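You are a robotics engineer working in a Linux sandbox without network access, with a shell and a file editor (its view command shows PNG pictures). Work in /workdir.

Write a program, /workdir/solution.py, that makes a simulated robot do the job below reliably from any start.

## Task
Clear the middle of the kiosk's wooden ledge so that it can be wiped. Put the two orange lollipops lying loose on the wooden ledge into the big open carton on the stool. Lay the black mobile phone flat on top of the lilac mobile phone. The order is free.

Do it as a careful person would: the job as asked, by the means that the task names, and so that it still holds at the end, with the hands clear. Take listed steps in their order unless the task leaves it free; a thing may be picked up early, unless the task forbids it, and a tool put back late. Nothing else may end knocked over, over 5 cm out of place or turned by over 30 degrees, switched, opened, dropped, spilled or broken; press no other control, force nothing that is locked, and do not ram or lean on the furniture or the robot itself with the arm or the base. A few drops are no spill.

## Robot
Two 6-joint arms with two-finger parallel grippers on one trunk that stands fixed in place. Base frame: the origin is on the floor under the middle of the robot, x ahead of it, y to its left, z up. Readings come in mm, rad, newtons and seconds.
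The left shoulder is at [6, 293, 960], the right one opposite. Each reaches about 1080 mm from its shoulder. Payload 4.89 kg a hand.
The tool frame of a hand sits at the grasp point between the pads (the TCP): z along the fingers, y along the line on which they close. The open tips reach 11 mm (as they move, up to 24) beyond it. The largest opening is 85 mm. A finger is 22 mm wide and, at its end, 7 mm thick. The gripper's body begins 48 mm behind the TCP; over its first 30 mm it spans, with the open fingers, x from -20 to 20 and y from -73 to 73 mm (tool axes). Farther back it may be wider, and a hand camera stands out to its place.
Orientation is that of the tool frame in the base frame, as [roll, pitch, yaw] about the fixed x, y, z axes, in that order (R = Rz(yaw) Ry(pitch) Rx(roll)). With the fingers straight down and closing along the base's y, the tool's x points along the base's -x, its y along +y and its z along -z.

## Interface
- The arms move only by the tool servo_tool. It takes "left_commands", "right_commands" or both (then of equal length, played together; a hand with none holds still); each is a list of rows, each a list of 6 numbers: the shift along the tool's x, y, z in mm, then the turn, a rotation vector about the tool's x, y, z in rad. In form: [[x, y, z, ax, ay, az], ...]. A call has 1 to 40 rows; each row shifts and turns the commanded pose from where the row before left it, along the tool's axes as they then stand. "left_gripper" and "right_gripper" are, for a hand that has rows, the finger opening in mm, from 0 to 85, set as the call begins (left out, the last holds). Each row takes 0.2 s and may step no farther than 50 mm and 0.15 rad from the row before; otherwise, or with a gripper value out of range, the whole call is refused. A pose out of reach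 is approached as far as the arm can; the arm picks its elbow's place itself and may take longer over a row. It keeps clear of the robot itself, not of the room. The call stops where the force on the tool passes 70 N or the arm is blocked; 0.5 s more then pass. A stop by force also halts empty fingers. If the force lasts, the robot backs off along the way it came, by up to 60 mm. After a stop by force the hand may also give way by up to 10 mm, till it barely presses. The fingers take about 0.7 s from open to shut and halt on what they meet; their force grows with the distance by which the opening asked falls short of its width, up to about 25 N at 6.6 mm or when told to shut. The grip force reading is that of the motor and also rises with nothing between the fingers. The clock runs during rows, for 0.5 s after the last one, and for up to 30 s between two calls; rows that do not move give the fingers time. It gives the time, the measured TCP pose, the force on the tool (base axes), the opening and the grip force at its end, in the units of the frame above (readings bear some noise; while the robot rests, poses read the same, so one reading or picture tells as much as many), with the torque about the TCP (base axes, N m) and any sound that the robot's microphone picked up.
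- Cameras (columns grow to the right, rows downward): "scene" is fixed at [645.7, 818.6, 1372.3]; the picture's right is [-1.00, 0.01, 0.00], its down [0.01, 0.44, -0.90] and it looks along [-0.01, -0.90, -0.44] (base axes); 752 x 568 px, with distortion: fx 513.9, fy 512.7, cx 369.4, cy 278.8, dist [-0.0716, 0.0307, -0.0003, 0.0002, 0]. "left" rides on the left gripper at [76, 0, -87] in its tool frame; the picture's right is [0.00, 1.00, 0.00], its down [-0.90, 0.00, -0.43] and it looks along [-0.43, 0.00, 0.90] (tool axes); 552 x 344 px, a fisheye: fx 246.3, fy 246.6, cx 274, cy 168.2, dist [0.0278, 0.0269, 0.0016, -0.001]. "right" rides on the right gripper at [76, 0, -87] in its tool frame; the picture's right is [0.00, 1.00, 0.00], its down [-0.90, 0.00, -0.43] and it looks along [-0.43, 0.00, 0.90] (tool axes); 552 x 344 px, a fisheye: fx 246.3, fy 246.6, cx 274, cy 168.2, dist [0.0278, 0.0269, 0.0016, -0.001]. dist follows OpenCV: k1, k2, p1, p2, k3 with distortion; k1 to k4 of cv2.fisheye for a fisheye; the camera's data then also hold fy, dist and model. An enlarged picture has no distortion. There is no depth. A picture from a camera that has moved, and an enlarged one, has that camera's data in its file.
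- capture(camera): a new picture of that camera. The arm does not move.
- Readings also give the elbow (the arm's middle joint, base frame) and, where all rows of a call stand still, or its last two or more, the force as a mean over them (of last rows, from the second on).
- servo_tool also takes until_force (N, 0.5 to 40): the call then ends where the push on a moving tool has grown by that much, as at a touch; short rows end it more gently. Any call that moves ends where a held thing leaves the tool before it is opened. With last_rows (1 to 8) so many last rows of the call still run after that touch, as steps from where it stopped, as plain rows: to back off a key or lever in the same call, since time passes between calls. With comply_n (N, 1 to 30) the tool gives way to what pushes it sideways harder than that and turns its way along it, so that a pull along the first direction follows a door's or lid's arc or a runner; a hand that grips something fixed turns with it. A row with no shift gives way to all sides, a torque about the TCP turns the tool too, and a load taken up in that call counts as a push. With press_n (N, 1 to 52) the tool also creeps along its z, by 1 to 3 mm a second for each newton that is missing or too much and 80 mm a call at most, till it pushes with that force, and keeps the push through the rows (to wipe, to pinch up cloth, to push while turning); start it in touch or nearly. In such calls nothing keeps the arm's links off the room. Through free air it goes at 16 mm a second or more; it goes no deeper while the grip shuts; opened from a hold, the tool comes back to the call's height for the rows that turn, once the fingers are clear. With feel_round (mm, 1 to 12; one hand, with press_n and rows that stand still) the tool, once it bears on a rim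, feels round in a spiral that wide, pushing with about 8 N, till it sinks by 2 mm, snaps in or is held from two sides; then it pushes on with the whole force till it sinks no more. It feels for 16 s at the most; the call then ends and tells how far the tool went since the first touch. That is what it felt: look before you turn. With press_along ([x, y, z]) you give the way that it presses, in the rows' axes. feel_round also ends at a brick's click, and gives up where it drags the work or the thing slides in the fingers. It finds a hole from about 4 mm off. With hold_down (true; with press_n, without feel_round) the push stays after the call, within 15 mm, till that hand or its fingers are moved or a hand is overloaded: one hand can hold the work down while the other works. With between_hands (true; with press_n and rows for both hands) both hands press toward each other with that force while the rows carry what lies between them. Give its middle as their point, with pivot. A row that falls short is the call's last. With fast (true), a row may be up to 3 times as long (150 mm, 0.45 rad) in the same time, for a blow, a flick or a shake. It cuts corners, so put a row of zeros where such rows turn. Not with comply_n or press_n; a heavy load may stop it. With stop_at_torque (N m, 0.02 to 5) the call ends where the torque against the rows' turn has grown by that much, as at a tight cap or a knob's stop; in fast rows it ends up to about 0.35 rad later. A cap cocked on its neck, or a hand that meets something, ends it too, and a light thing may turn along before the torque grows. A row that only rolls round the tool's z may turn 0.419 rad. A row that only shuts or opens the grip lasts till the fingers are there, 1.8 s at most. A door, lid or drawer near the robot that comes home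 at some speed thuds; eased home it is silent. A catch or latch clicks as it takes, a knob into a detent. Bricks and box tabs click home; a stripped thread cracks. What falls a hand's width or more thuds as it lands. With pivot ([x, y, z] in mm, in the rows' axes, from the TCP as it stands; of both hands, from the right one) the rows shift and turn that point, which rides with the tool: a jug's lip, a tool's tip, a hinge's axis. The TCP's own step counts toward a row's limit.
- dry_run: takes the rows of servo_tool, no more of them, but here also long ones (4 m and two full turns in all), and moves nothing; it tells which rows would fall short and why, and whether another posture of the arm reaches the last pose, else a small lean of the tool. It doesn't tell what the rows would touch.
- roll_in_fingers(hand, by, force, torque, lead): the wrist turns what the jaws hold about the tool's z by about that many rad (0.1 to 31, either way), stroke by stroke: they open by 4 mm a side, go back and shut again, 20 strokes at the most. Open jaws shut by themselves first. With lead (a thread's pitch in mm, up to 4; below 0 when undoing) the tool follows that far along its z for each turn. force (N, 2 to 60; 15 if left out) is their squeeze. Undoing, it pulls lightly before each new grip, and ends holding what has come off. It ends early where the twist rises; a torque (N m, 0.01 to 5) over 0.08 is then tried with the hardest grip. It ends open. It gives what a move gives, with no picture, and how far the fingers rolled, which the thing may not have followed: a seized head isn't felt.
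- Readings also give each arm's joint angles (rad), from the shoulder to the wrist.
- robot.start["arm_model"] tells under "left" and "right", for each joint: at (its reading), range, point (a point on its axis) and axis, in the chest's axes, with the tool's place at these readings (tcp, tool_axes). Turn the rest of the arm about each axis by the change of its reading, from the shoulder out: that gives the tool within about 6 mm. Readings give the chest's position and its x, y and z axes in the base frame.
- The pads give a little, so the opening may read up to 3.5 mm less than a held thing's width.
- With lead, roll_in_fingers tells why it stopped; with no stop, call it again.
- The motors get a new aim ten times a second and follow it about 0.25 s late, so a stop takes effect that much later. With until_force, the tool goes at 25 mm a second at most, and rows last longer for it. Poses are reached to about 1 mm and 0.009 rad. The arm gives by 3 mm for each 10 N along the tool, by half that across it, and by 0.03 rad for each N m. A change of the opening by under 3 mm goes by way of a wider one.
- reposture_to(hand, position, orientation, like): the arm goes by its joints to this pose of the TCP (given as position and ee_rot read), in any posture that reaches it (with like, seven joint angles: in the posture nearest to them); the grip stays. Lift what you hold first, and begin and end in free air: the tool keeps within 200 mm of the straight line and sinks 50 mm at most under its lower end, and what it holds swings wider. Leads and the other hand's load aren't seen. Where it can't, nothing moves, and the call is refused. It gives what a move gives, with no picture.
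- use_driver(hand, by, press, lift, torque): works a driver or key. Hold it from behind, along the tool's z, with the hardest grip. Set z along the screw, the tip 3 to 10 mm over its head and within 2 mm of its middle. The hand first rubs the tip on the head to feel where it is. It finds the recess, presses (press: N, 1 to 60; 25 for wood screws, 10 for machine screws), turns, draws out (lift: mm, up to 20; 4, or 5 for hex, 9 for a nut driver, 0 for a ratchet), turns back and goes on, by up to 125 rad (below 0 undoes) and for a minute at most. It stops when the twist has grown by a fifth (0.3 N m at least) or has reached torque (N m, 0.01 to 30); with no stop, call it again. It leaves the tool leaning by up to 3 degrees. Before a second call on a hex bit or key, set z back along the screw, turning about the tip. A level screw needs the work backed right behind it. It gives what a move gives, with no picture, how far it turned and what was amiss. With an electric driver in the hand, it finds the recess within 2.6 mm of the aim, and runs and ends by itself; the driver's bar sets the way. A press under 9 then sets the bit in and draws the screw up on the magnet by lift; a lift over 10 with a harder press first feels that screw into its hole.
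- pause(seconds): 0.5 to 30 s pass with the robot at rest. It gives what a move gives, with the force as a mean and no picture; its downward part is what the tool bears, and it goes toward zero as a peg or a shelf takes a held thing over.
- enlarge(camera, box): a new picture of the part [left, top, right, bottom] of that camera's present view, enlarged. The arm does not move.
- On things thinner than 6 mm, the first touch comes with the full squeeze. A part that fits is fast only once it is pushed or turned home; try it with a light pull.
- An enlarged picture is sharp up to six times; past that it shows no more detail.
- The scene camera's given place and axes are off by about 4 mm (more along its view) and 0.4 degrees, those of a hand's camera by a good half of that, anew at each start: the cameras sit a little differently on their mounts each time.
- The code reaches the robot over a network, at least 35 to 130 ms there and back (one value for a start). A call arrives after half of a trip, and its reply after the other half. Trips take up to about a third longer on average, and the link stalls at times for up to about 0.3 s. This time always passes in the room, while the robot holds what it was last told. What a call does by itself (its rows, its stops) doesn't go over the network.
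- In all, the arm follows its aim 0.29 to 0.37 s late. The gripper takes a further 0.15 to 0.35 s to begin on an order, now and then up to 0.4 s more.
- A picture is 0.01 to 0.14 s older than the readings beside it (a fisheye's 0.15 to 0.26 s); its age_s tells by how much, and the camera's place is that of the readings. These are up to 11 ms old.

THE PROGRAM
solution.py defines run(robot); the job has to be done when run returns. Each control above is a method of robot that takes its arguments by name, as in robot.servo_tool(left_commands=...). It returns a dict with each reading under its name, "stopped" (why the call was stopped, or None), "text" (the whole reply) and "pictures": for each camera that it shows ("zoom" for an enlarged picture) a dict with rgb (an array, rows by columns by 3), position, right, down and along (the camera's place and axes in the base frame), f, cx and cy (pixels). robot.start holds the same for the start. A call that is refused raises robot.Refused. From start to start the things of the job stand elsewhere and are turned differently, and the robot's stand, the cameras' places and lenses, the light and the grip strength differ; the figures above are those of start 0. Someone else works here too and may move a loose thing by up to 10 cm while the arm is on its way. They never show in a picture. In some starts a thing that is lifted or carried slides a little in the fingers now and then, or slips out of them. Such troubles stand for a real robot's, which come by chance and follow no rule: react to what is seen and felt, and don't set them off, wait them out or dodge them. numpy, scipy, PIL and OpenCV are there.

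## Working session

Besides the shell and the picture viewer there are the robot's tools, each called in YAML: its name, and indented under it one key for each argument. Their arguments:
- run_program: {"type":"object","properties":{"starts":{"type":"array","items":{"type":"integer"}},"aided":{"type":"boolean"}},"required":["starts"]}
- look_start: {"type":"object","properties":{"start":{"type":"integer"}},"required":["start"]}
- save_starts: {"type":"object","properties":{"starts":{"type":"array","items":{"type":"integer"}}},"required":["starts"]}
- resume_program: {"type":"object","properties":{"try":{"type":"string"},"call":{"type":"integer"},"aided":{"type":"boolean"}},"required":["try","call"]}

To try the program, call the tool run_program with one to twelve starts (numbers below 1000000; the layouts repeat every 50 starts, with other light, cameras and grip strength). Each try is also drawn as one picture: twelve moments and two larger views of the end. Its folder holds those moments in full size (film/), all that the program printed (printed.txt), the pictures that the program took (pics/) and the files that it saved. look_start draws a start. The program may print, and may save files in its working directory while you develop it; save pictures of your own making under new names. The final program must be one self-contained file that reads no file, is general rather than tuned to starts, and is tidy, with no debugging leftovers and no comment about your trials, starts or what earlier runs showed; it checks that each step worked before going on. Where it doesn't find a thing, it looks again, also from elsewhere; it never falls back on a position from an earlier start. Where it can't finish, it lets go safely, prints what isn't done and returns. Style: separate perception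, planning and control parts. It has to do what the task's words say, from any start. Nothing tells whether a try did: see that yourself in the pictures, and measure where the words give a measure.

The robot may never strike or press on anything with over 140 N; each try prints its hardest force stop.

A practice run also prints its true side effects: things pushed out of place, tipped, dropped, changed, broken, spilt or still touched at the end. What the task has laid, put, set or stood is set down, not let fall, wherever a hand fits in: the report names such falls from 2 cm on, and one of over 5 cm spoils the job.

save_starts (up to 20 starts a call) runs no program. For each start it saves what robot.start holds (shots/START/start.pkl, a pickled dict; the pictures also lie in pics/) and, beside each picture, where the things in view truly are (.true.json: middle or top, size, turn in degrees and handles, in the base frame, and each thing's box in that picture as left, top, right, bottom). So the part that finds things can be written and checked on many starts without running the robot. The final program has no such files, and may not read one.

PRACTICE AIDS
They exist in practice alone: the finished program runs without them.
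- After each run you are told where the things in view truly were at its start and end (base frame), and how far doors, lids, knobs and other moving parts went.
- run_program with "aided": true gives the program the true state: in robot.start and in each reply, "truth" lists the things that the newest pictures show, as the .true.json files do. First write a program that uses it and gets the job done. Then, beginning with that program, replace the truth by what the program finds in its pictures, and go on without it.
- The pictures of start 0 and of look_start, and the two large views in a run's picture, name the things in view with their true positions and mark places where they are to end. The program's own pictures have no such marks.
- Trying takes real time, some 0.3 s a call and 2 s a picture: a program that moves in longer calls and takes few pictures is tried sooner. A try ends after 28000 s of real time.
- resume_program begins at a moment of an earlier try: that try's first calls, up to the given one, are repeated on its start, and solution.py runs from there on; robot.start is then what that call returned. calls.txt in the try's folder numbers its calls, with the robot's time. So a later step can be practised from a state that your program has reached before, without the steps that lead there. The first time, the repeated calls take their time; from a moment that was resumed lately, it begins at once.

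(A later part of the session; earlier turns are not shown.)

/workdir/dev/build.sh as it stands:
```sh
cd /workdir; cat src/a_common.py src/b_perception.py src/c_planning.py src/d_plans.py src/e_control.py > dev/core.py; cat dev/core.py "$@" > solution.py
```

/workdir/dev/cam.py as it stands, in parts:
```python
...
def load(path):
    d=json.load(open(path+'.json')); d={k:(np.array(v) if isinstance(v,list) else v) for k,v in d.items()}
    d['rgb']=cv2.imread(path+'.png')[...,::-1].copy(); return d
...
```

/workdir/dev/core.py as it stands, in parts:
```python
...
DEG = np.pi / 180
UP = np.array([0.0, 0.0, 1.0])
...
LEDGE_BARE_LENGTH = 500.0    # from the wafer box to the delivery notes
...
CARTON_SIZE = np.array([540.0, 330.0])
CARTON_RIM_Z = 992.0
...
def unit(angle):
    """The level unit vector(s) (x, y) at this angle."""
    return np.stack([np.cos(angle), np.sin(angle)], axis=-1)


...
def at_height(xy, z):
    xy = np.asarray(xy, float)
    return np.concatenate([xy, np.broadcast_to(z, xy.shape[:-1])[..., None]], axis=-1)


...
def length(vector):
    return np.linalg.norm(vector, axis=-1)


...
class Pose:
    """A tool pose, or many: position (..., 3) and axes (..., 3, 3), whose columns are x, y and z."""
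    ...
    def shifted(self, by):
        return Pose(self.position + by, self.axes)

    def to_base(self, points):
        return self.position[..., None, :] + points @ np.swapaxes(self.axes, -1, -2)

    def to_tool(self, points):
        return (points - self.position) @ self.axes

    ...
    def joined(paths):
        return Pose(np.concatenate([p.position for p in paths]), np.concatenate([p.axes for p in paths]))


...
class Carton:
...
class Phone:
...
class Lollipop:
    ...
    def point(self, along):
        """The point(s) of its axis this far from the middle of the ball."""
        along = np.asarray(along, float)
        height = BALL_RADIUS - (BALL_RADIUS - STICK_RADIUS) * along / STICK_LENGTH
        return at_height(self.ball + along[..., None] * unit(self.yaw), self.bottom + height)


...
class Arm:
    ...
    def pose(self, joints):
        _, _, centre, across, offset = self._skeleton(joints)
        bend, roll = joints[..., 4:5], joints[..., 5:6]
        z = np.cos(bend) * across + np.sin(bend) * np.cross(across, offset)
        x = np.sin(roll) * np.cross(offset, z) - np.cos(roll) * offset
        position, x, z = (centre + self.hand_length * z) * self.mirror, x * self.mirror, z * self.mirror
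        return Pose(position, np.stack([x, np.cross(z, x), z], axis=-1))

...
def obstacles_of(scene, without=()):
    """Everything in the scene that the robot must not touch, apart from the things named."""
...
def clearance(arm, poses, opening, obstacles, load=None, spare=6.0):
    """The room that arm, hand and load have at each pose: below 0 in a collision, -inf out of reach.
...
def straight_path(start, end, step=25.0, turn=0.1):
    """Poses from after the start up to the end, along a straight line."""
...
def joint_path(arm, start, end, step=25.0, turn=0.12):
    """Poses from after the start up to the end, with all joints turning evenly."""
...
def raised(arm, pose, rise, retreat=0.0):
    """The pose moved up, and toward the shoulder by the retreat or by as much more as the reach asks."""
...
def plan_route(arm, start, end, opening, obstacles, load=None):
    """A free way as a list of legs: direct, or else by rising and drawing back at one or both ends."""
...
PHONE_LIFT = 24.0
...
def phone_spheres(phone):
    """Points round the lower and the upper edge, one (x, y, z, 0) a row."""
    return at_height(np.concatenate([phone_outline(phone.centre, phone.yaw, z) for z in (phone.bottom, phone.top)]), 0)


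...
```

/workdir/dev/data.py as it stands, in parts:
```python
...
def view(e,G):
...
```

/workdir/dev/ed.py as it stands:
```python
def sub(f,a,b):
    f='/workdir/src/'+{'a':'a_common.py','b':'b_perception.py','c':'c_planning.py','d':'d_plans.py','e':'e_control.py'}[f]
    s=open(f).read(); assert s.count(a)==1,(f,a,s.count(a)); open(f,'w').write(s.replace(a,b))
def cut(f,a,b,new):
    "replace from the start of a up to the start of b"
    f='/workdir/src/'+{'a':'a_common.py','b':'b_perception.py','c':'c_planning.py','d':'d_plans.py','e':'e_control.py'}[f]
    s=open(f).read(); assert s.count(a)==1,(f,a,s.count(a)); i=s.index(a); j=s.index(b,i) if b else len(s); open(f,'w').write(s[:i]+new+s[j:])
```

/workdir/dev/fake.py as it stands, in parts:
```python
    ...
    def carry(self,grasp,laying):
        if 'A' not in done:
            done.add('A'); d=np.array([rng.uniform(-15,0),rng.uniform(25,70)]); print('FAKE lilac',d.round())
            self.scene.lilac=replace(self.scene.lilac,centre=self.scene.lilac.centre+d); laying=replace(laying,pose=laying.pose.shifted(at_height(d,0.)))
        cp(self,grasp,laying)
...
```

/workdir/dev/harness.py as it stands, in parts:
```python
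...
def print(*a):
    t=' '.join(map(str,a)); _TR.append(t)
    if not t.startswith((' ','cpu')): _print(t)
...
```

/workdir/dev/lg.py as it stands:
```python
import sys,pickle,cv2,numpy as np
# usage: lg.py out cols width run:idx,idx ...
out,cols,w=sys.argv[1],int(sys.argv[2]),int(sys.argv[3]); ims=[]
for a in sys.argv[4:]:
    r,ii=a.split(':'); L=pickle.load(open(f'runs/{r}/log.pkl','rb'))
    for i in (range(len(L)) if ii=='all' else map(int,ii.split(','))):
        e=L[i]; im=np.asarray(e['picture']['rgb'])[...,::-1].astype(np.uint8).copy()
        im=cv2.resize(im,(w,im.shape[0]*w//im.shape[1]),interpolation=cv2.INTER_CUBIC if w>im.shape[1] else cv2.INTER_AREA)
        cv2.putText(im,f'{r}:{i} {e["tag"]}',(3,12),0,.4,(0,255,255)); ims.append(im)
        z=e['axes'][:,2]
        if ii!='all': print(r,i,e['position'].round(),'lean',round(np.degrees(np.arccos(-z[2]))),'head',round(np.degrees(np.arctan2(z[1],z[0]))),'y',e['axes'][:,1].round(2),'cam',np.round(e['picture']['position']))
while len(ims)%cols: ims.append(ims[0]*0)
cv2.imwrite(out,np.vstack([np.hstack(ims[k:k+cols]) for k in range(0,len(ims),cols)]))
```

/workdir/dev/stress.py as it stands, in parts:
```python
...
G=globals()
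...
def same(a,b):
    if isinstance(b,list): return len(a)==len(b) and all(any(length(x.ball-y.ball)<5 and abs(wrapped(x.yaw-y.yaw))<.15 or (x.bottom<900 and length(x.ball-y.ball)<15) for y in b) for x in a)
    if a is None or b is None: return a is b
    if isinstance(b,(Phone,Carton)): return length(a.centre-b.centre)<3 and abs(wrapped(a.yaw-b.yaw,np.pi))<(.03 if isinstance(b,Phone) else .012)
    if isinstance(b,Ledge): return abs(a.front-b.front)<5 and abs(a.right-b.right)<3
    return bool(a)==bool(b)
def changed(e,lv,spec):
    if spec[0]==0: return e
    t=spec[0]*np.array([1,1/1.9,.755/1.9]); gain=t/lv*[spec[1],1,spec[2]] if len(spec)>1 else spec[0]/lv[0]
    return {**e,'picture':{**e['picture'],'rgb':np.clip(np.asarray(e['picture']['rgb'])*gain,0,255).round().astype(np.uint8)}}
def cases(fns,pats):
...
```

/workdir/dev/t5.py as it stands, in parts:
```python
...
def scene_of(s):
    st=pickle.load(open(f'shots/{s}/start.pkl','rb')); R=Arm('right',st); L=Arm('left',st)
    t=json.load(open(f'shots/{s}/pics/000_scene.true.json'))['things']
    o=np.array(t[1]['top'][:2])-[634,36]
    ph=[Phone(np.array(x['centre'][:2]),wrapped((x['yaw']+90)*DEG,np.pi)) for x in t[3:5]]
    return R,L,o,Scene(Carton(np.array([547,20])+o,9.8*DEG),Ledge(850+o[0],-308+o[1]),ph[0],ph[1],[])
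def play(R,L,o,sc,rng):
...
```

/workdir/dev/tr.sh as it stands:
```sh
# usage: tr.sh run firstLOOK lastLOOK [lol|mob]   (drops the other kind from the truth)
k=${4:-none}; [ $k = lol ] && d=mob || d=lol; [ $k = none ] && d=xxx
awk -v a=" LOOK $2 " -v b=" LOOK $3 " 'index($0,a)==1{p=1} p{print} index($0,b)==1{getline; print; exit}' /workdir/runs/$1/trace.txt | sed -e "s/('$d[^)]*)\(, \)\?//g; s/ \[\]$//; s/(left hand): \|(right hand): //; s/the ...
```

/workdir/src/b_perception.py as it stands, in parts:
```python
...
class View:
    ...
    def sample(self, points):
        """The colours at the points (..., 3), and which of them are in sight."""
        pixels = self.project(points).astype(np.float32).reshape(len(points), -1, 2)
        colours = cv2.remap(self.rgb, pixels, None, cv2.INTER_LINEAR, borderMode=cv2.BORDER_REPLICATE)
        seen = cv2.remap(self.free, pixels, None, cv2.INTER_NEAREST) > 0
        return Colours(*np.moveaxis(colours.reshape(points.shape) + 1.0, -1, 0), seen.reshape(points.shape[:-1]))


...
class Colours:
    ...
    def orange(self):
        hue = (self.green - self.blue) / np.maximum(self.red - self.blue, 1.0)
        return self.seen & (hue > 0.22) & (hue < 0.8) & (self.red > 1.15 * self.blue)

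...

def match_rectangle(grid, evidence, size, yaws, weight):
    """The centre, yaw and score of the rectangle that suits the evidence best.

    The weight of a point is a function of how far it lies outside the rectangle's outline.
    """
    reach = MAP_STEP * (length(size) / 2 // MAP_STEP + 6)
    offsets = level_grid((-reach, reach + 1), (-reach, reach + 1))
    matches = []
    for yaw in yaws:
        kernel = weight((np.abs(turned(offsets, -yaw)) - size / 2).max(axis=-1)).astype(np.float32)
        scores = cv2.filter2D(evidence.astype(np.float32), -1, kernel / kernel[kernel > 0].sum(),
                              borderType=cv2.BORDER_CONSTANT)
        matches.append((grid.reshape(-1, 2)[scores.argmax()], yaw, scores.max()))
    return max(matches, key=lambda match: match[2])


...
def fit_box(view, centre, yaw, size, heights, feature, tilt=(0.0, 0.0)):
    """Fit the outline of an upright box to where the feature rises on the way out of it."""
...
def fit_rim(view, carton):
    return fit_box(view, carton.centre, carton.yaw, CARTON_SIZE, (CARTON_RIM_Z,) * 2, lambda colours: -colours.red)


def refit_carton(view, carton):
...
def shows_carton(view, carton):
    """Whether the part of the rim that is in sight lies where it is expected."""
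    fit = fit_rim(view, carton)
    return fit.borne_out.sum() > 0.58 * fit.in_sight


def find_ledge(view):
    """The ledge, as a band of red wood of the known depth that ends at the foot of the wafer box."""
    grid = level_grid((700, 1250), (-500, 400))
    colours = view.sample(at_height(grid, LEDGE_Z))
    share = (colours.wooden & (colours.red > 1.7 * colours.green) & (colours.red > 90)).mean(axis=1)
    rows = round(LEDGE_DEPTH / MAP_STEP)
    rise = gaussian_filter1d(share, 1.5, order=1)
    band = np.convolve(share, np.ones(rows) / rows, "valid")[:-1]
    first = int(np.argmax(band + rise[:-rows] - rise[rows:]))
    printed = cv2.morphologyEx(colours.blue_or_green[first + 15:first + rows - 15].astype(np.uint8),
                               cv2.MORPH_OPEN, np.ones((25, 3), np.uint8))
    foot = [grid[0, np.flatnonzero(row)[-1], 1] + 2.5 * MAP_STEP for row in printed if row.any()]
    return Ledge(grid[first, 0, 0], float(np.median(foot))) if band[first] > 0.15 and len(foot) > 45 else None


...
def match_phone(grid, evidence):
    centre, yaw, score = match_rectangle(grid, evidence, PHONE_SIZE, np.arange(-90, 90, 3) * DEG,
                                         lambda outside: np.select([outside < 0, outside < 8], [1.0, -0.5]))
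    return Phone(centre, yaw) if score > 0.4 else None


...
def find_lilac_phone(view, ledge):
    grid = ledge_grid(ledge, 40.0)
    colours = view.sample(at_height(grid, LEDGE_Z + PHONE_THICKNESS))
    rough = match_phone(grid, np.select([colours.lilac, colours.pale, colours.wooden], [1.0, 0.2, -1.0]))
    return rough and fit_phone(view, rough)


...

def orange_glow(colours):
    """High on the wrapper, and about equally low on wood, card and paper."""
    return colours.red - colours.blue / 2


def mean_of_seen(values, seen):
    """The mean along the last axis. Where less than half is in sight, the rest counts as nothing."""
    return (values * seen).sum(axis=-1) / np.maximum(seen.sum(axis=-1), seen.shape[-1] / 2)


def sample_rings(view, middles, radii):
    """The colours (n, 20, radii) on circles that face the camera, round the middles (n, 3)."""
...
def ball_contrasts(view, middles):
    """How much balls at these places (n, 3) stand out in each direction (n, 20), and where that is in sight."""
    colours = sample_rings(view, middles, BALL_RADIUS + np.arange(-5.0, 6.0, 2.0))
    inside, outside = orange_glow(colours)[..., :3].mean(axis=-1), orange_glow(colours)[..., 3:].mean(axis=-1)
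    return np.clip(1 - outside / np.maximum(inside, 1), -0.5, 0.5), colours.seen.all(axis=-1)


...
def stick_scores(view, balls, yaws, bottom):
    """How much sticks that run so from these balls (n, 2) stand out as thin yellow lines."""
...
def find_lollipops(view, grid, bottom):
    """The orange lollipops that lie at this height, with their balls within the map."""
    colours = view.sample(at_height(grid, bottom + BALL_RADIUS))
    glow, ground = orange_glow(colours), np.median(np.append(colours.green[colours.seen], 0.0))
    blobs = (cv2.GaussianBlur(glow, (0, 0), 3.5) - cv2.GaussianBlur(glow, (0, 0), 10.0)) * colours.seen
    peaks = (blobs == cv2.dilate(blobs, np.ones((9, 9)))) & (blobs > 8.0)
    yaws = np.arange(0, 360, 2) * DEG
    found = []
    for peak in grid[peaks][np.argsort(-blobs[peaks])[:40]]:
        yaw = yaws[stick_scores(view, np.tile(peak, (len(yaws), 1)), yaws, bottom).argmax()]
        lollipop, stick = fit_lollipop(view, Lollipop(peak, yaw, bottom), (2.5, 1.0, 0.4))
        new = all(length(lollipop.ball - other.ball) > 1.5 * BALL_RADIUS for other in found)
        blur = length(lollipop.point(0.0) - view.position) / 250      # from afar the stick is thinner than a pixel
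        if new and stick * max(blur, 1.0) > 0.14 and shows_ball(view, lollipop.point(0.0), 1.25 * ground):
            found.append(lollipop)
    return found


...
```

```bash
cd /workdir && for s in 379 320 375 209; do echo == $s; grep -E "LOOK|find_lolli|Setback|shows" runs/036_start$s/trace.txt | sed -e 's/ \[(.l.*//; s/ \[(.mob.*//; s/views_from<//; s/<.*//' | tr '\n' ' ' | sed 's/  */ /g; s/LOOK /\n/g' | grep -v "come_down.*True" | head -16; done; grep -n -B8 -A6 Setback runs/036_start325/trace.txt | sed -e "s/('lol[^)]*)\(, \)\?//g" | cut -c1-170; python3 dev/lg.py /tmp/v.png 2 800 036_start379:3,12 036_start320:3 036_start362:14
```

```text
== 379
 
0 locate_furniture 
1 locate_furniture 
2 survey_carton find_lollipops [] 
3 survey_ledge find_lollipops [(885,165,329.6,930) (900,200,344.5,930)] 
6 lay_lollipop shows_carton True 
7 survey_carton find_lollipops [(690,41,161.6,684)] 
8 survey_ledge find_lollipops [(900,200,345,930)] 
11 lay_lollipop shows_carton True 
12 survey_carton find_lollipops [(632,93,9.1,684) (690,41,162.2,684)] 
13 survey_ledge find_lollipops [] 
14 survey_ledge find_lollipops [] 
17 survey_ledge find_lollipops [] 
20 carry_phone 
21 survey_ledge find_lollipops [] 
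== 320
 
0 locate_furniture 
1 locate_furniture 
2 survey_carton find_lollipops [] 
3 survey_ledge find_lollipops [(934,116,330,930) (950,150,344.9,930)] 
6 lay_lollipop shows_carton True 
7 survey_carton find_lollipops [(691,18,75,684)] 
8 survey_ledge find_lollipops [(935,116,330,930)] 
11 lay_lollipop shows_carton True 
12 survey_carton find_lollipops [(691,17,74.4,684) (727,-33,51.6,684)] 
13 survey_ledge find_lollipops [] 
14 survey_ledge find_lollipops [] 
17 carry_phone 
18 survey_ledge find_lollipops [] 
== 375
 
0 locate_furniture 
1 locate_furniture 
2 survey_carton find_lollipops [] 
3 survey_ledge find_lollipops [(886,166,329.6,930) (900,200,345,930)] 
6 lay_lollipop shows_carton True 
7 survey_carton find_lollipops [(673,21,10.6,684)] 
8 survey_ledge find_lollipops [(900,200,344.9,930)] 
11 lay_lollipop shows_carton True 
12 survey_carton find_lollipops [(649,98,353.5,684) (673,21,11.3,684)] 
13 survey_ledge find_lollipops [] 
14 survey_ledge find_lollipops [] 
17 carry_phone 
18 survey_ledge find_lollipops [] 
== 209
 
0 locate_furniture 
1 locate_furniture 
2 survey_carton find_lollipops [] 
3 survey_ledge find_lollipops [(936,166,329.6,930)] 
4 survey_ledge find_lollipops [(936,166,329.4,930) (951,200,345.2,930)] 
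7 lay_lollipop shows_carton True 
8 survey_carton find_lollipops [(684,37,80.6,684)] 
9 survey_ledge find_lollipops [] 
10 survey_ledge find_lollipops [(950,200,345,930)] 
13 lay_lollipop shows_carton True 
14 survey_carton find_lollipops [(723,49,22.4,684) (685,38,80.4,684)] 
15 survey_ledge find_lollipops [] 
16 survey_ledge find_lollipops [] 
19 survey_ledge find_lollipops [] 
22 survey_ledge find_lollipops [] 
78-    find_lollipops []
79-    find_lilac_phone (947,-194,0,930)
80-    find_black_phone (940,-45,-7.1,930)
81-  #74 t157.0 right rows5 {} [937.6, -44.3, 994.9] w 85.1 gf 0.0 F [0.1, 0.9, -0.7]  []
82- LOOK 15 come_down<take<carry_phone [('mob', 939, -46, 934, -97, 0), ('mob', 945, -195, 934, -90, 0)]
83-    shows_phone True
84-  #77 t159.5 right rows3 {} [937.7, -43.3, 961.8] w 85.1 gf 0.0 F [0.2, 0.3, 0.4]  []
85-  #78 t161.5 right rows9 {'until_force': 4.0} [937.5, -44.2, 953.3] w 85.1 gf 0.7 F [0.7, -0.5, -0.3] row 7 (right hand): the force on the tool changed by as muc []
86:Setback: a finger came down on something
87-  #79 t163.0 right rows4 {} [937.2, -44.4, 982.7] w 85.1 gf 0.1 F [0.6, 1.2, -0.4]  []
88-  #80 t164.7 right rows5 {} [870.9, -104.2, 1069.8] w 85.1 gf 0.1 F [0.2, 0.3, 0.0]  []
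89- LOOK 16 views_from<survey_ledge<phone_step [('mob', 941, 13, 934, -99, 0), ('mob', 945, -195, 934, -90, 0)]
90-    find_lollipops []
91-    find_lilac_phone (947,-194,-0.1,930)
92-    find_black_phone (942,15,-8.4,930)
036_start379 3 [ 870.  111. 1069.] lean 25 head 0 y [-0. -1. -0.] cam [ 901.  111. 1179.]
036_start379 12 [ 645.   93. 1131.] lean 25 head 0 y [ 0. -1.  0.] cam [ 676.   94. 1243.]
036_start320 3 [ 923.   64. 1070.] lean 25 head 0 y [ 0. -1.  0.] cam [ 955.   64. 1181.]
036_start362 14 [ 921. -154. 1070.] lean 25 head -4 y [-0.09 -1.   -0.01] cam [ 953. -157. 1181.]
```

View /tmp/v.png

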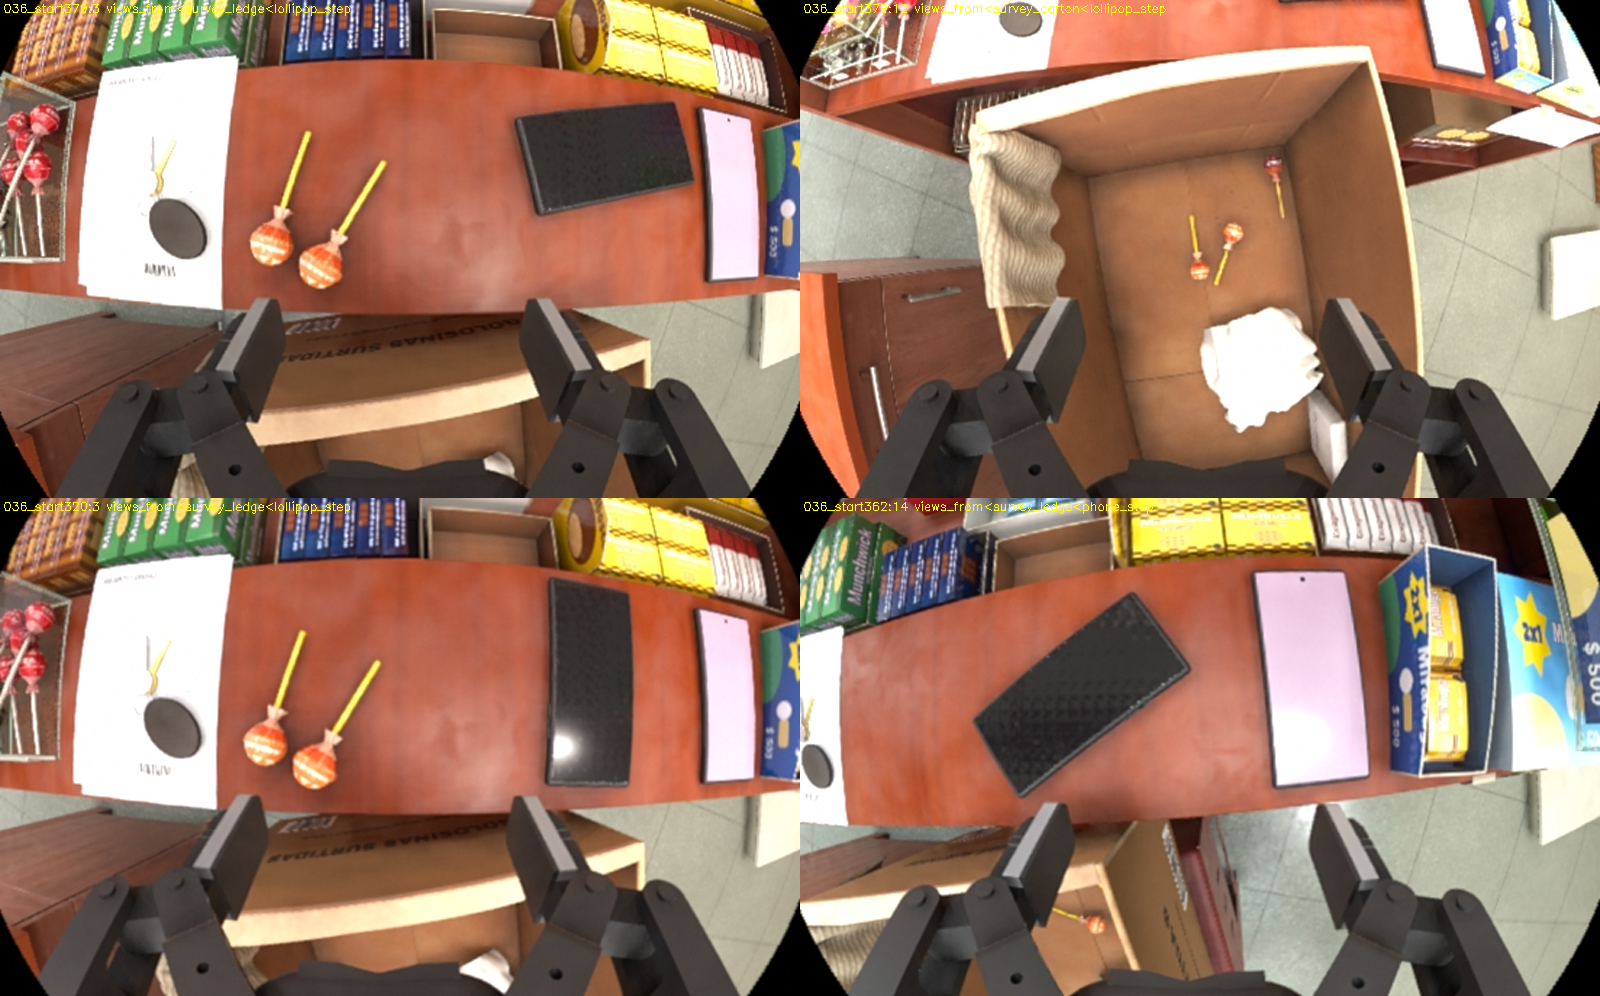

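```bash
cd /workdir && cat > dev/t23.py <<'EOF'
import sys; sys.path.insert(0,'dev')
import stress
from stress import *
np.set_printoptions(precision=2,suppress=True,linewidth=170)
C=[c for c in cases(['find_lollipops'],['026_*','036_*','031_*']) if c[4]]
forms={'r-b/2':lambda c:c.red-c.blue/2,'r+g/2-.8b':lambda c:c.red+c.green/2-.8*c.blue,'r+g-b':lambda c:c.red+c.green-c.blue,'r+g-1.3b':lambda c:c.red+c.green-1.3*c.blue,'r+g/2-b/2':lambda c:c.red+c.green/2-c.blue/2}
for bottom in (930,684):
  for s in (0,220,245):
    rows=[]
    for e,lv,n,a,r in C:
        if a[1]!=bottom: continue
        v=data.view(changed(e,lv,(s,)),G); c=v.sample(at_height(a[0],bottom+14.5)); ground=np.median(c.green[c.seen])
        for l in r:
            if bottom>900 and e['hand']!='left': continue
            m=l.point(0.)[None]; w=sample_rings(v,m,np.array([4.,8,11]))
            row=[stick_scores(v,l.ball[None],np.array([l.yaw]),bottom)[0]*max(1,length(m[0]-v.position)/250),w.orange[w.seen].mean(),np.median(w.green[w.seen])/ground]
            for f in forms.values():
                stress.G['orange_glow']=f; cc,seen=ball_contrasts(v,m); row.append(np.percentile(cc[seen],30))
            rows.append(row)
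    print(bottom,s,len(rows),'min',np.min(rows,0),'p10',np.percentile(rows,10,axis=0),'med',np.median(rows,0))
print({(e['start'],e['hand'][0]):round(float(lv[0])) for e,lv,*_ in C if e['run']>'036'})
EOF
python3 dev/t23.py
```

```text
930 0 80 min [0.23 0.67 1.7  0.2  0.29 0.33 0.31 0.3 ] p10 [0.32 0.85 1.77 0.3  0.35 0.38 0.37 0.38] med [0.37 0.99 1.85 0.43 0.45 0.48 0.47 0.46]
930 220 80 min [0.21 0.42 1.7  0.06 0.15 0.25 0.19 0.22] p10 [0.27 0.52 1.77 0.1  0.21 0.29 0.25 0.26] med [0.32 0.67 1.85 0.21 0.3  0.36 0.33 0.33]
930 245 80 min [ 0.15  0.27  1.69 -0.11  0.07  0.15  0.1   0.14] p10 [ 0.21  0.32  1.77 -0.06  0.1   0.21  0.15  0.18] med [0.27 0.4  1.83 0.11 0.21 0.29 0.25 0.26]
684 0 79 min [0.24 0.87 1.37 0.19 0.18 0.16 0.14 0.19] p10 [0.27 1.   1.45 0.24 0.26 0.24 0.25 0.24] med [0.34 1.   1.54 0.3  0.29 0.28 0.29 0.28]
684 220 79 min [ 0.25  0.47  1.37 -0.06  0.04  0.08  0.06  0.09] p10 [0.28 0.73 1.45 0.1  0.14 0.17 0.15 0.16] med [0.36 0.83 1.54 0.18 0.2  0.22 0.22 0.22]
684 245 79 min [ 0.27  0.35  1.37 -0.19 -0.07  0.02 -0.06  0.02] p10 [ 0.29  0.48  1.44 -0.03  0.06  0.1   0.08  0.08] med [0.35 0.63 1.53 0.08 0.13 0.16 0.15 0.15]
{(209, 'l'): 212, (320, 'l'): 189, (325, 'l'): 134, (358, 'l'): 141, (362, 'l'): 170, (375, 'l'): 192, (379, 'l'): 192}
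```

```bash
cd /workdir && cp -r src /tmp/src_bak && python3 - <<'EOF'
import sys; sys.path.insert(0,'dev')
from ed import *
cut('b','def orange_glow(colours):','def mean_of_seen','''def orange_glows(colours):
    """Two measures that are high on the wrapper: one sets it off from paper, one from wood in a bright picture."""
    return np.stack([colours.red - colours.blue / 2, colours.red + (colours.green - colours.blue) * 0.8])


''')
sub('b',"""    inside, outside = orange_glow(colours)[..., :3].mean(axis=-1), orange_glow(colours)[..., 3:].mean(axis=-1)
    return np.clip(1 - outside / np.maximum(inside, 1), -0.5, 0.5), colours.seen.all(axis=-1)
""","""    inside, outside = (half.mean(axis=-1) for half in np.split(orange_glows(colours), 2, axis=-1))
    return np.clip(1 - outside / np.maximum(inside, 1), -0.5, 0.5).max(axis=0), colours.seen.all(axis=-1)
""")
sub('b',"glow, ground = orange_glow(colours), np","glow, ground = orange_glows(colours).mean(axis=0), np")
sub('b',"return self.seen & (hue > 0.22) & (hue < 0.8) & (self.red > 1.15 * self.blue)","return self.seen & (hue > 0.22) & ((hue < 0.8) | self.overexposed) & (self.red > 1.12 * self.blue)")
sub('b',"""    rough = match_phone(grid, np.select([colours.lilac, colours.pale, colours.wooden], [1.0, 0.2, -1.0]))
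""","""    washed_out = colours.overexposed & (grid[..., 1] < ledge.right + LEDGE_BARE_LENGTH)
    evidence = np.select([colours.lilac, washed_out, colours.pale, colours.wooden], [1.0, 0.8, 0.2, -1.0])
    rough = match_phone(grid, evidence)
""")
sub('b',"(colours.red > 1.7 * colours.green) & (colours.red > 90)","(colours.red > 1.7 * colours.green) & (colours.red > 80)")
EOF
sh dev/build.sh dev/harness.py
time (python3 dev/stress.py find_carton,shows_carton,find_ledge,find_lilac_phone,lilac_phone_has_moved 100,220,240 '026_*' '036_*' > /tmp/a.txt & python3 dev/stress.py find_lollipops,shows_lollipop 0,105,220,240 '026_*' '036_*'  > /tmp/b.txt; wait; cat /tmp/a.txt /tmp/b.txt)
```

```text
find_carton (100.0,) 1/19 36_209:0-
find_carton (220.0,) 1/19 26_56:0-
find_carton (240.0,) 3/19 26_56:0- 26_59:0- 36_379:0~
find_ledge (100.0,) 1/19 36_320:1~
find_ledge (220.0,) 0/19
find_ledge (240.0,) 0/19
find_lilac_phone (100.0,) 2/124 36_379:8- 36_379:13-
find_lilac_phone (220.0,) 18/124 26_58:3~ 26_58:8~ 26_58:13~ 26_63:3~ 26_69:3~ 26_70:25~
find_lilac_phone (240.0,) 25/124 26_58:3~ 26_58:8~ 26_58:13~ 26_69:3~ 26_69:8~ 26_69:13~
lilac_phone_has_moved (100.0,) 0/19
lilac_phone_has_moved (220.0,) 0/19
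lilac_phone_has_moved (240.0,) 0/19
shows_carton (100.0,) 2/39 26_61:11~ 26_75:6-
shows_carton (220.0,) 4/39 26_61:11~ 26_75:6- 36_320:6- 36_379:6-
shows_carton (240.0,) 10/39 26_58:6- 26_61:6- 26_61:11~ 26_75:6- 26_75:11- 26_77:6-
find_lollipops684 (0.0,) 0/61
find_lollipops684 (105.0,) 0/61
find_lollipops684 (220.0,) 5/61 26_58:12(1/2) 26_59:7(0/1) 26_63:12(1/2) 26_75:7(0/1) 26_75:12(1/2)
find_lollipops684 (240.0,) 18/61 26_56:12(1/2) 26_58:12(0/2) 26_59:7(0/1) 26_59:12(1/2) 26_60:7(0/1) 26_62:7(0/1)
find_lollipops930 (0.0,) 2/124 36_209:3(2/1) 36_209:9(1/0)
find_lollipops930 (105.0,) 1/124 36_209:3(2/1)
find_lollipops930 (220.0,) 2/124 36_209:3(2/1) 36_209:9(1/0)
find_lollipops930 (240.0,) 3/124 26_61:16(0/1) 36_209:3(2/1) 36_209:9(1/0)
shows_lollipop (0.0,) 0/78
shows_lollipop (105.0,) 0/78
shows_lollipop (220.0,) 0/78
shows_lollipop (240.0,) 0/78
real	7m50.369s
user	9m46.389s
sys	0m10.141s
```

```bash
cd /workdir && cat > dev/t24.py <<'EOF'
import sys; sys.path.insert(0,'dev')
import stress
from stress import *
np.set_printoptions(precision=1,suppress=True,linewidth=170)
mr=stress.G['match_rectangle']; last=[None]
def m2(*a): last[0]=mr(*a); return last[0]
stress.G['match_rectangle']=m2
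ims=[]
for e,lv,n,a,r in cases(['find_lilac_phone'],['026_start58','026_start70','026_start69','026_start63']):
  for s in (220,):
    e2=changed(e,lv,(s,)); v=data.view(e2,G); x=find_lilac_phone(v,*a)
    if not same(x,r):
        c=v.sample(at_height(last[0][0],939.)[None])
        print(e['run'],e['i'],e['hand'],s,x and (x.centre-e['off'],round(x.yaw/DEG)),r and (r.centre-e['off'],round(r.yaw/DEG)),round(last[0][2],2),c.red,c.green,c.blue)
        ims.append(e2['picture']['rgb'][...,::-1])
cv2.imwrite('/tmp/v.png',np.hstack([ims[0],ims[-1]]))
EOF
python3 dev/t24.py
```

```text
026_start58 3 left 220 (array([ 940.4, -244.5]), -1) (array([ 944.6, -245.3]), 0) 0.92 [256.] [256.] [256.]
026_start58 8 left 220 (array([ 941.1, -243.6]), 0) (array([ 944.6, -244.7]), -1) 0.93 [256.] [256.] [256.]
026_start58 13 left 220 (array([ 941.2, -244.7]), 0) (array([ 944.9, -245.2]), 0) 0.93 [256.] [256.] [256.]
026_start70 25 right 220 (array([1081.9, -185. ]), -85) None 0.4 [256.] [255.5] [97.1]
026_start69 3 left 220 (array([ 941.2, -245.3]), 0) (array([ 944.8, -246. ]), 0) 0.92 [256.] [256.] [256.]
026_start63 3 left 220 (array([ 942. , -246.3]), 0) (array([ 945.3, -247.1]), 0) 0.93 [256.] [256.] [256.]
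```

View /tmp/v.png

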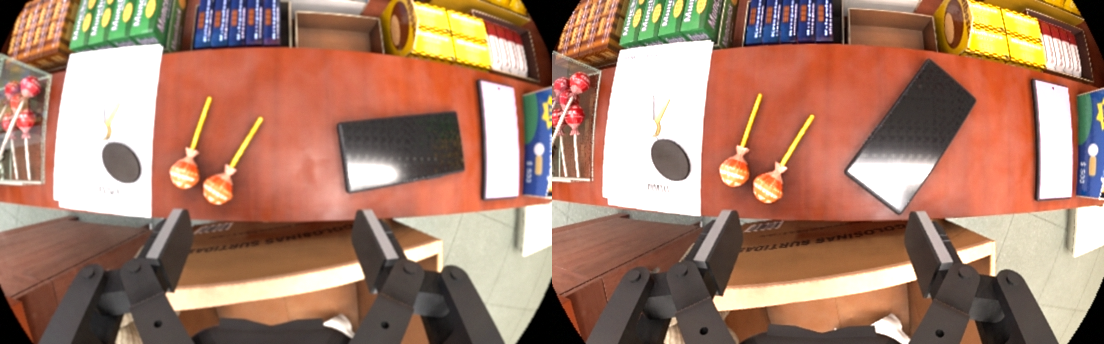

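```bash
cd /workdir && python3 - <<'EOF'
import sys; sys.path.insert(0,'dev')
from ed import *
sub('b',"washed_out = colours.overexposed & (grid","washed_out = colours.pale & colours.overexposed & (grid")
sub('b',"""    return fit_box(view, carton.centre, carton.yaw, CARTON_SIZE, (CARTON_RIM_Z,) * 2, lambda colours: -colours.red)
""","""    return fit_box(view, carton.centre, carton.yaw, CARTON_SIZE, (CARTON_RIM_Z,) * 2,
                   lambda colours: -(colours.red + colours.green) / 2)
""")
EOF
sh dev/build.sh dev/harness.py
time (python3 dev/stress.py find_carton 0,100,220,240 '02[678]_*' '03[16]_*' > /tmp/a.txt & python3 dev/stress.py refit_carton,shows_carton 0,105,220,240 '02[78]_*' '03[16]_*'  > /tmp/b.txt; wait; cat /tmp/a.txt /tmp/b.txt)
```

```text
find_carton (0.0,) 0/48
find_carton (100.0,) 1/48 36_209:0-
find_carton (220.0,) 0/48
find_carton (240.0,) 0/48
refit_carton (0.0,) 0/108
refit_carton (105.0,) 0/108
refit_carton (220.0,) 0/108
refit_carton (240.0,) 1/108 28_112:12-
shows_carton (0.0,) 0/72
shows_carton (105.0,) 0/72
shows_carton (220.0,) 4/72 27_121:6- 28_164:6- 31_164:6- 36_379:6-
shows_carton (240.0,) 13/72 27_114:11- 27_121:6- 27_61:6- 28_104:6- 28_154:6- 28_159:6-
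real	3m44.668s
user	3m34.271s
sys	0m28.287s
```

```bash
cd /workdir && cat > dev/t25.py <<'EOF'
import sys; sys.path.insert(0,'dev')
from stress import *
rng=np.random.default_rng(0); n=collections.Counter()
for e,lv,f,a,r in cases(['shows_carton'],['03[16]_*']):
    v=data.view(e,G)
    for d in (15,30,60):
        for k in range(3): n[d,bool(shows_carton(v,Carton(a[0].centre+d*unit(rng.uniform(0,6.3)),a[0].yaw)))]+=1
print(sorted(n.items()))
EOF
python3 dev/t25.py; grep -c LOOK runs/031_start216/trace.txt; sh dev/tr.sh 031_start216 17 30 mob;  python3 dev/lg.py /tmp/v.png 2 700 031_start216:19,20
```

```text
[((15, False), 8), ((15, True), 76), ((30, False), 63), ((30, True), 21), ((60, False), 75), ((60, True), 9)]
21
 LOOK 17 survey_ledge<phone_step [(mob, 966, -55, 934, 166, 0), (mob, 995, -195, 934, -90, 0)]
    find_lollipops
    find_lilac_phone (995,-196,-0.4,930)
    find_black_phone (967,-56,76,930)
  #87 t193.0 right rows18 {} [965.2, -64.6, 995.2] w 85.1 gf 0.0 F [-0.2, 0.1, -0.6] 
 LOOK 18 come_down<take<carry_phone [(mob, 966, -55, 934, 166, 0), (mob, 995, -195, 934, -90, 0)]
    shows_phone True
  #90 t195.5 right rows3 {} [965, -64.5, 964.2] w 85.1 gf 0.0 F [0.4, -0.6, 0.3] 
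  #91 t198.2 right rows9 {until_force: 4.0} [964.5, -63.8, 945.4] w 85.1 gf 0.5 F [0, 0.3, 0.4] row 9 TOUCH
 LOOK 19 come_down<take<carry_phone [(mob, 966, -55, 934, 166, 0), (mob, 995, -195, 934, -90, 0)]
    shows_phone True
  #94 t200.3 right rows1 {} [965, -64.4, 948.9] w 85.1 gf 0.0 F [-0.1, -0.5, 0.4] 
  #95 t202.2 right rows1 {right_gripper: 0.0} [964.9, -64.3, 949.2] w 74.8 gf 19.8 F [-0.9, 0.2, 0.4] 
  #97 t204.7 right rows4 {} [965.3, -65, 972.2] w 74.8 gf 19.8 F [-0.5, 0.2, -1.4] 
  #98 t208.2 right rows18 {} [988, -180.1, 1043.0] w 38.8 gf 1.9 F [-1, 0.2, 0.8] row 14 the held thing left the tool; the comm
Setback: the held thing slipped out of the fingers
  #100 t215.2 right rows26 {} [922, -111.5, 1070.4] w 0.0 gf 16.4 F [-0.4, -1.3, -0.1] 
  #101 t217.1 right rows1 {right_gripper: 85.0} [922, -111.5, 1070.4] w 84.9 gf 0.2 F [-0.4, 0.3, -0.5] 
 LOOK 20 survey_ledge<phone_step [(mob, 998, -179, 943, 105, 0), (mob, 995, -195, 934, -90, 0)]
    find_lollipops
    find_lilac_phone None
    find_black_phone (998,-179,13.8,939)
  #104 t224.1 right rows21 {} [486.7, -389.5, 1262.1] w 84.9 gf 0.0 F [0.2, 0.2, -0.6] 
Done: the middle of the ledge is clear.
cpu 12.457066471
031_start216 19 [964. -64. 945.] lean 45 head 76 y [-0.97  0.24  0.  ] cam [ 937. -175.  953.]
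031_start216 20 [ 922. -112. 1070.] lean 25 head 0 y [ 0. -1. -0.] cam [ 954. -112. 1181.]
```

View /tmp/v.png

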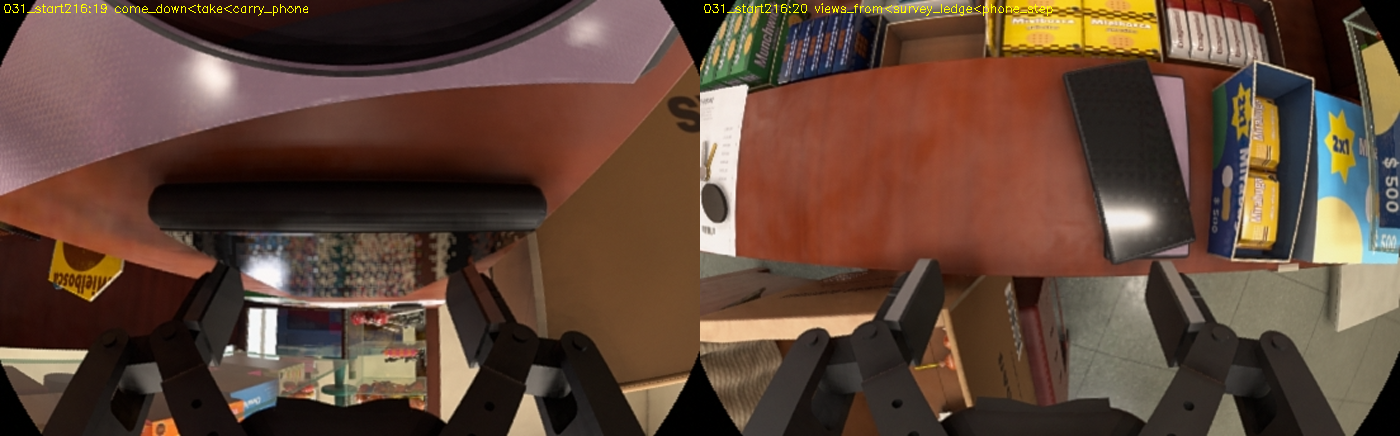

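```bash
cd /workdir && cat > dev/t26.py <<'EOF'
import sys,os; sys.path.insert(0,'dev')
import t5
from t5 import *
if not os.path.exists('/tmp/carry.pkl'):
    out=[]; pp=t5.plan_phone_step; last=[None]
    def p2(*a): last[0]=pp(*a); return last[0]
    t5.plan_phone_step=p2
    for rep in range(2):
      for s in range(30):
        R,L,o,sc=scene_of(s); rng=np.random.default_rng(s+100*rep)
        if rep: sc.black=Phone(sc.black.centre+[rng.uniform(-15,15),rng.uniform(10,80)],sc.black.yaw+rng.uniform(-.1,.1))
        if play(R,L,o,sc,rng)[0]: out.append((s,sc,*last[0]))
    pickle.dump(out,open('/tmp/carry.pkl','wb'))
res=[]
for s,sc,g,l in pickle.load(open('/tmp/carry.pkl','rb')):
    ol=phone_spheres(sc.black); load=at_height(g.pose.to_tool(ol[:,:3]),ol[:,3]); sc.black=None
    a=raised(g.arm,g.pose,PHONE_LIFT); b=l.pose.shifted(15*UP); t=time.time()
    legs=plan_route(g.arm,a,b,75,obstacles_of(sc),load)
    if legs is None: res.append(f'{s}:NONE'); continue
    P=Pose.joined(legs); c=P.to_base(load[:,:3]).mean(1)
    st=clearance(g.arm,straight_path(a,b,6.,.024),75,obstacles_of(sc),load,0.).min()
    res.append(f'{s}:h{c[:,2].max()-934.5:.0f}/x{c[:,0].min()-sc.ledge.front:.0f}/s{st:.0f}')
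print(*res)
EOF
python3 dev/t26.py
```

```text
0:h142/x36/s-3 1:h24/x95/s11 2:h141/x36/s9 3:h24/x95/s11 4:h24/x95/s11 5:h142/x37/s-18 6:h24/x95/s9 7:h25/x95/s11 8:h141/x36/s5 9:h24/x89/s-2 10:h142/x36/s1 11:h142/x37/s-4 12:h24/x95/s11 13:h26/x95/s10 14:h25/x87/s13 15:h24/x84/s10 16:h24/x95/s8 17:h142/x36/s-3 18:h141/x6/s1 19:h142/x36/s-7 20:h25/x95/s10 21:h26/x91/s12 22:h141/x36/s4 23:h141/x36/s10 24:h57/x77/s10 25:h142/x37/s-1 26:h142/x36/s-2 27:h24/x87/s5 28:h24/x89/s6 29:h142/x-13/s-12 0:h142/x78/s6 1:h24/x95/s11 2:h141/x36/s4 3:h24/x95/s11 4:h24/x95/s2 5:NONE 6:h56/x95/s6 7:h141/x37/s6 8:h24/x91/s10 9:h24/x89/s2 10:h142/x3/s-5 11:NONE 12:h24/x95/s11 13:h25/x95/s10 14:h25/x87/s10 15:h24/x91/s1 16:h24/x93/s9 17:h142/x76/s6 18:h24/x95/s8 19:h142/x36/s-5 20:h25/x95/s10 21:h26/x91/s15 22:h141/x36/s9 23:h56/x95/s10 24:h27/x77/s5 25:h25/x95/s10 26:h24/x95/s10 27:h24/x87/s7 28:h24/x91/s10 29:h101/x50/s5
```

```bash
cd /workdir && cat > dev/t27.py <<'EOF'
import sys,os; sys.path.insert(0,'dev')
import t5
from t5 import *
D=pickle.load(open('/tmp/carry.pkl','rb'))
for i in map(int,sys.argv[1:]):
    s,sc,g,l=D[i]
    ol=phone_spheres(sc.black); load=at_height(g.pose.to_tool(ol[:,:3]),ol[:,3]); bl=sc.black; sc.black=None
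    a=raised(g.arm,g.pose,PHONE_LIFT); b=l.pose.shifted(15*UP); ob=obstacles_of(sc)
    print(i,s,bl.centre,round(bl.yaw/DEG),l.lean/DEG,l.camera_ahead,'ends',clearance(g.arm,Pose.joined([a[None],b[None]]),75,ob,load,0.))
    for nm,P in (('joint',joint_path(g.arm,a,b,12.,.05)),('straight',straight_path(a,b,12.,.05))):
        r=clearance(g.arm,P,75,ob,load,0.); k=r.argmin()
        print('  ',nm,r.round().astype(int) if np.isfinite(r).all() else r,[(j,round(x,1),round(clearance(g.arm,P[k:k+1],75,[o],None,0.)[0],1)) for j,o in enumerate(ob) for x in clearance(g.arm,P[k:k+1],75,[o],load,0.).tolist() if x<3][:3])
EOF
python3 dev/t27.py 0 2 5 8 29 35 41; for r in runs/036_* runs/026_*; do grep -B1 "LOOK.* carry_phone<" $r/trace.txt | grep -o "rows[0-9]*" | tr '\n' ' '; done
```

```text
0 0 [ 949. -109.] 20 18.0 False ends [13.9  6. ]
   joint [16 22 17 13  6 -1 -6 -7 -5 -1  2  6] [(12, -7.0, np.float64(-7.0))]
   straight [15 20 17 15  8  2 -2 -3 -1  1  4  6] [(12, -3.0, np.float64(-3.0))]
2 2 [937.4 -33. ] -108 29.999999999999996 False ends [20.6 10.3]
   joint [22 20 18 16 15 13 11  8  6  3  2  0 -1 -1  0  1  3  6  8  7  6  7  8  9 10 11 11 10] [(12, -0.6, np.float64(-0.6))]
   straight [23 20 16 12 10  9  9 10 11 14 16 15 15 15 15 15 15 15 15 15 15 15 15 15 15 12 10] []
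5 5 [901.4 -94.6] 68 18.0 False ends [13.1  5.3]
   joint [ 10   7   4   1  -2  -5  -7 -10 -12 -14 -16 -19 -22 -25 -26 -23 -20 -17 -14 -11  -8  -5  -1   2   5] [(12, -25.6, np.float64(-25.6))]
   straight [  9   5   1  -2  -5  -7 -10 -13 -16 -18 -18 -16 -14 -11  -9  -7  -5  -3  -1   1   2   3   4   5] [(12, -17.9, np.float64(-17.9))]
8 8 [933.5 -34.7] -104 29.999999999999996 False ends [16.6 10.3]
   joint [19 18 16 14 12 11  9  6  4  2  0 -2 -3 -3 -3 -3 -1  1  3  6  6  5  5  6  7  9 10 11 11 10] [(12, -3.4, np.float64(-3.4))]
   straight [19 16 12  8  6  5  5  6  9 11 14 15 15 15 15 15 15 15 15 15 15 15 15 15 15 15 11 10] []
29 29 [928.2 -41.9] -114 21.0 False ends [4.6 4.5]
   joint [  3   1  -1  -3  -5  -7 -10 -12 -14 -17 -19 -20 -20 -19 -17 -15 -13 -11  -8  -6  -3  -1   2   5] [(12, -20.1, np.float64(-20.1))]
   straight [  2   0  -3  -6  -9 -11 -11 -11 -11  -9  -7  -6  -4  -2  -1   0   2   3   3   4   4   5   5   5] [(12, -11.5, np.float64(-11.5))]
35 5 [922.1 -23.6] 80 33.0 False ends [ 3.3 10.8]
   joint [  6   8  10   8   6   4   2   0  -2  -5  -7  -9 -11 -12 -12 -14 -16 -17 -16 -12  -8  -3   3   5   6   8   9  10  11  13  11] [(12, -17.3, np.float64(-17.3))]
   straight [ 11   7   3  -1  -5  -8 -10 -12 -15 -15 -11  -6  -1   4   9  14  15  15  15  15  15  15  15  15  15  15  15  15  11] [(12, -15.0, np.float64(-15.0))]
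41 11 [885.6 -34.1] 10 21.0 True ends [10.   3.1]
   joint [10 11 11 11 14 19 15  7  0 -4 -5 -2  0  3] [(12, -4.6, np.float64(-4.6))]
   straight [ 9  8  7  7 13 17 13  6  0 -2  0  1  3] [(12, -1.7, np.float64(-1.7))]
rows12 rows6 rows8 rows19 rows5 rows6 rows18 rows1 rows11 rows9 rows1 rows1 rows17 rows10 rows1 rows8 rows10 rows1 rows12 rows10 rows1 rows6 rows10 rows1 rows1 rows5 rows9 rows1 rows9 rows10 rows1 rows15 rows10 rows1 rows1 rows17 rows10 rows1 rows6 rows10 rows1 rows6 rows10 rows1 rows11 rows10 
```

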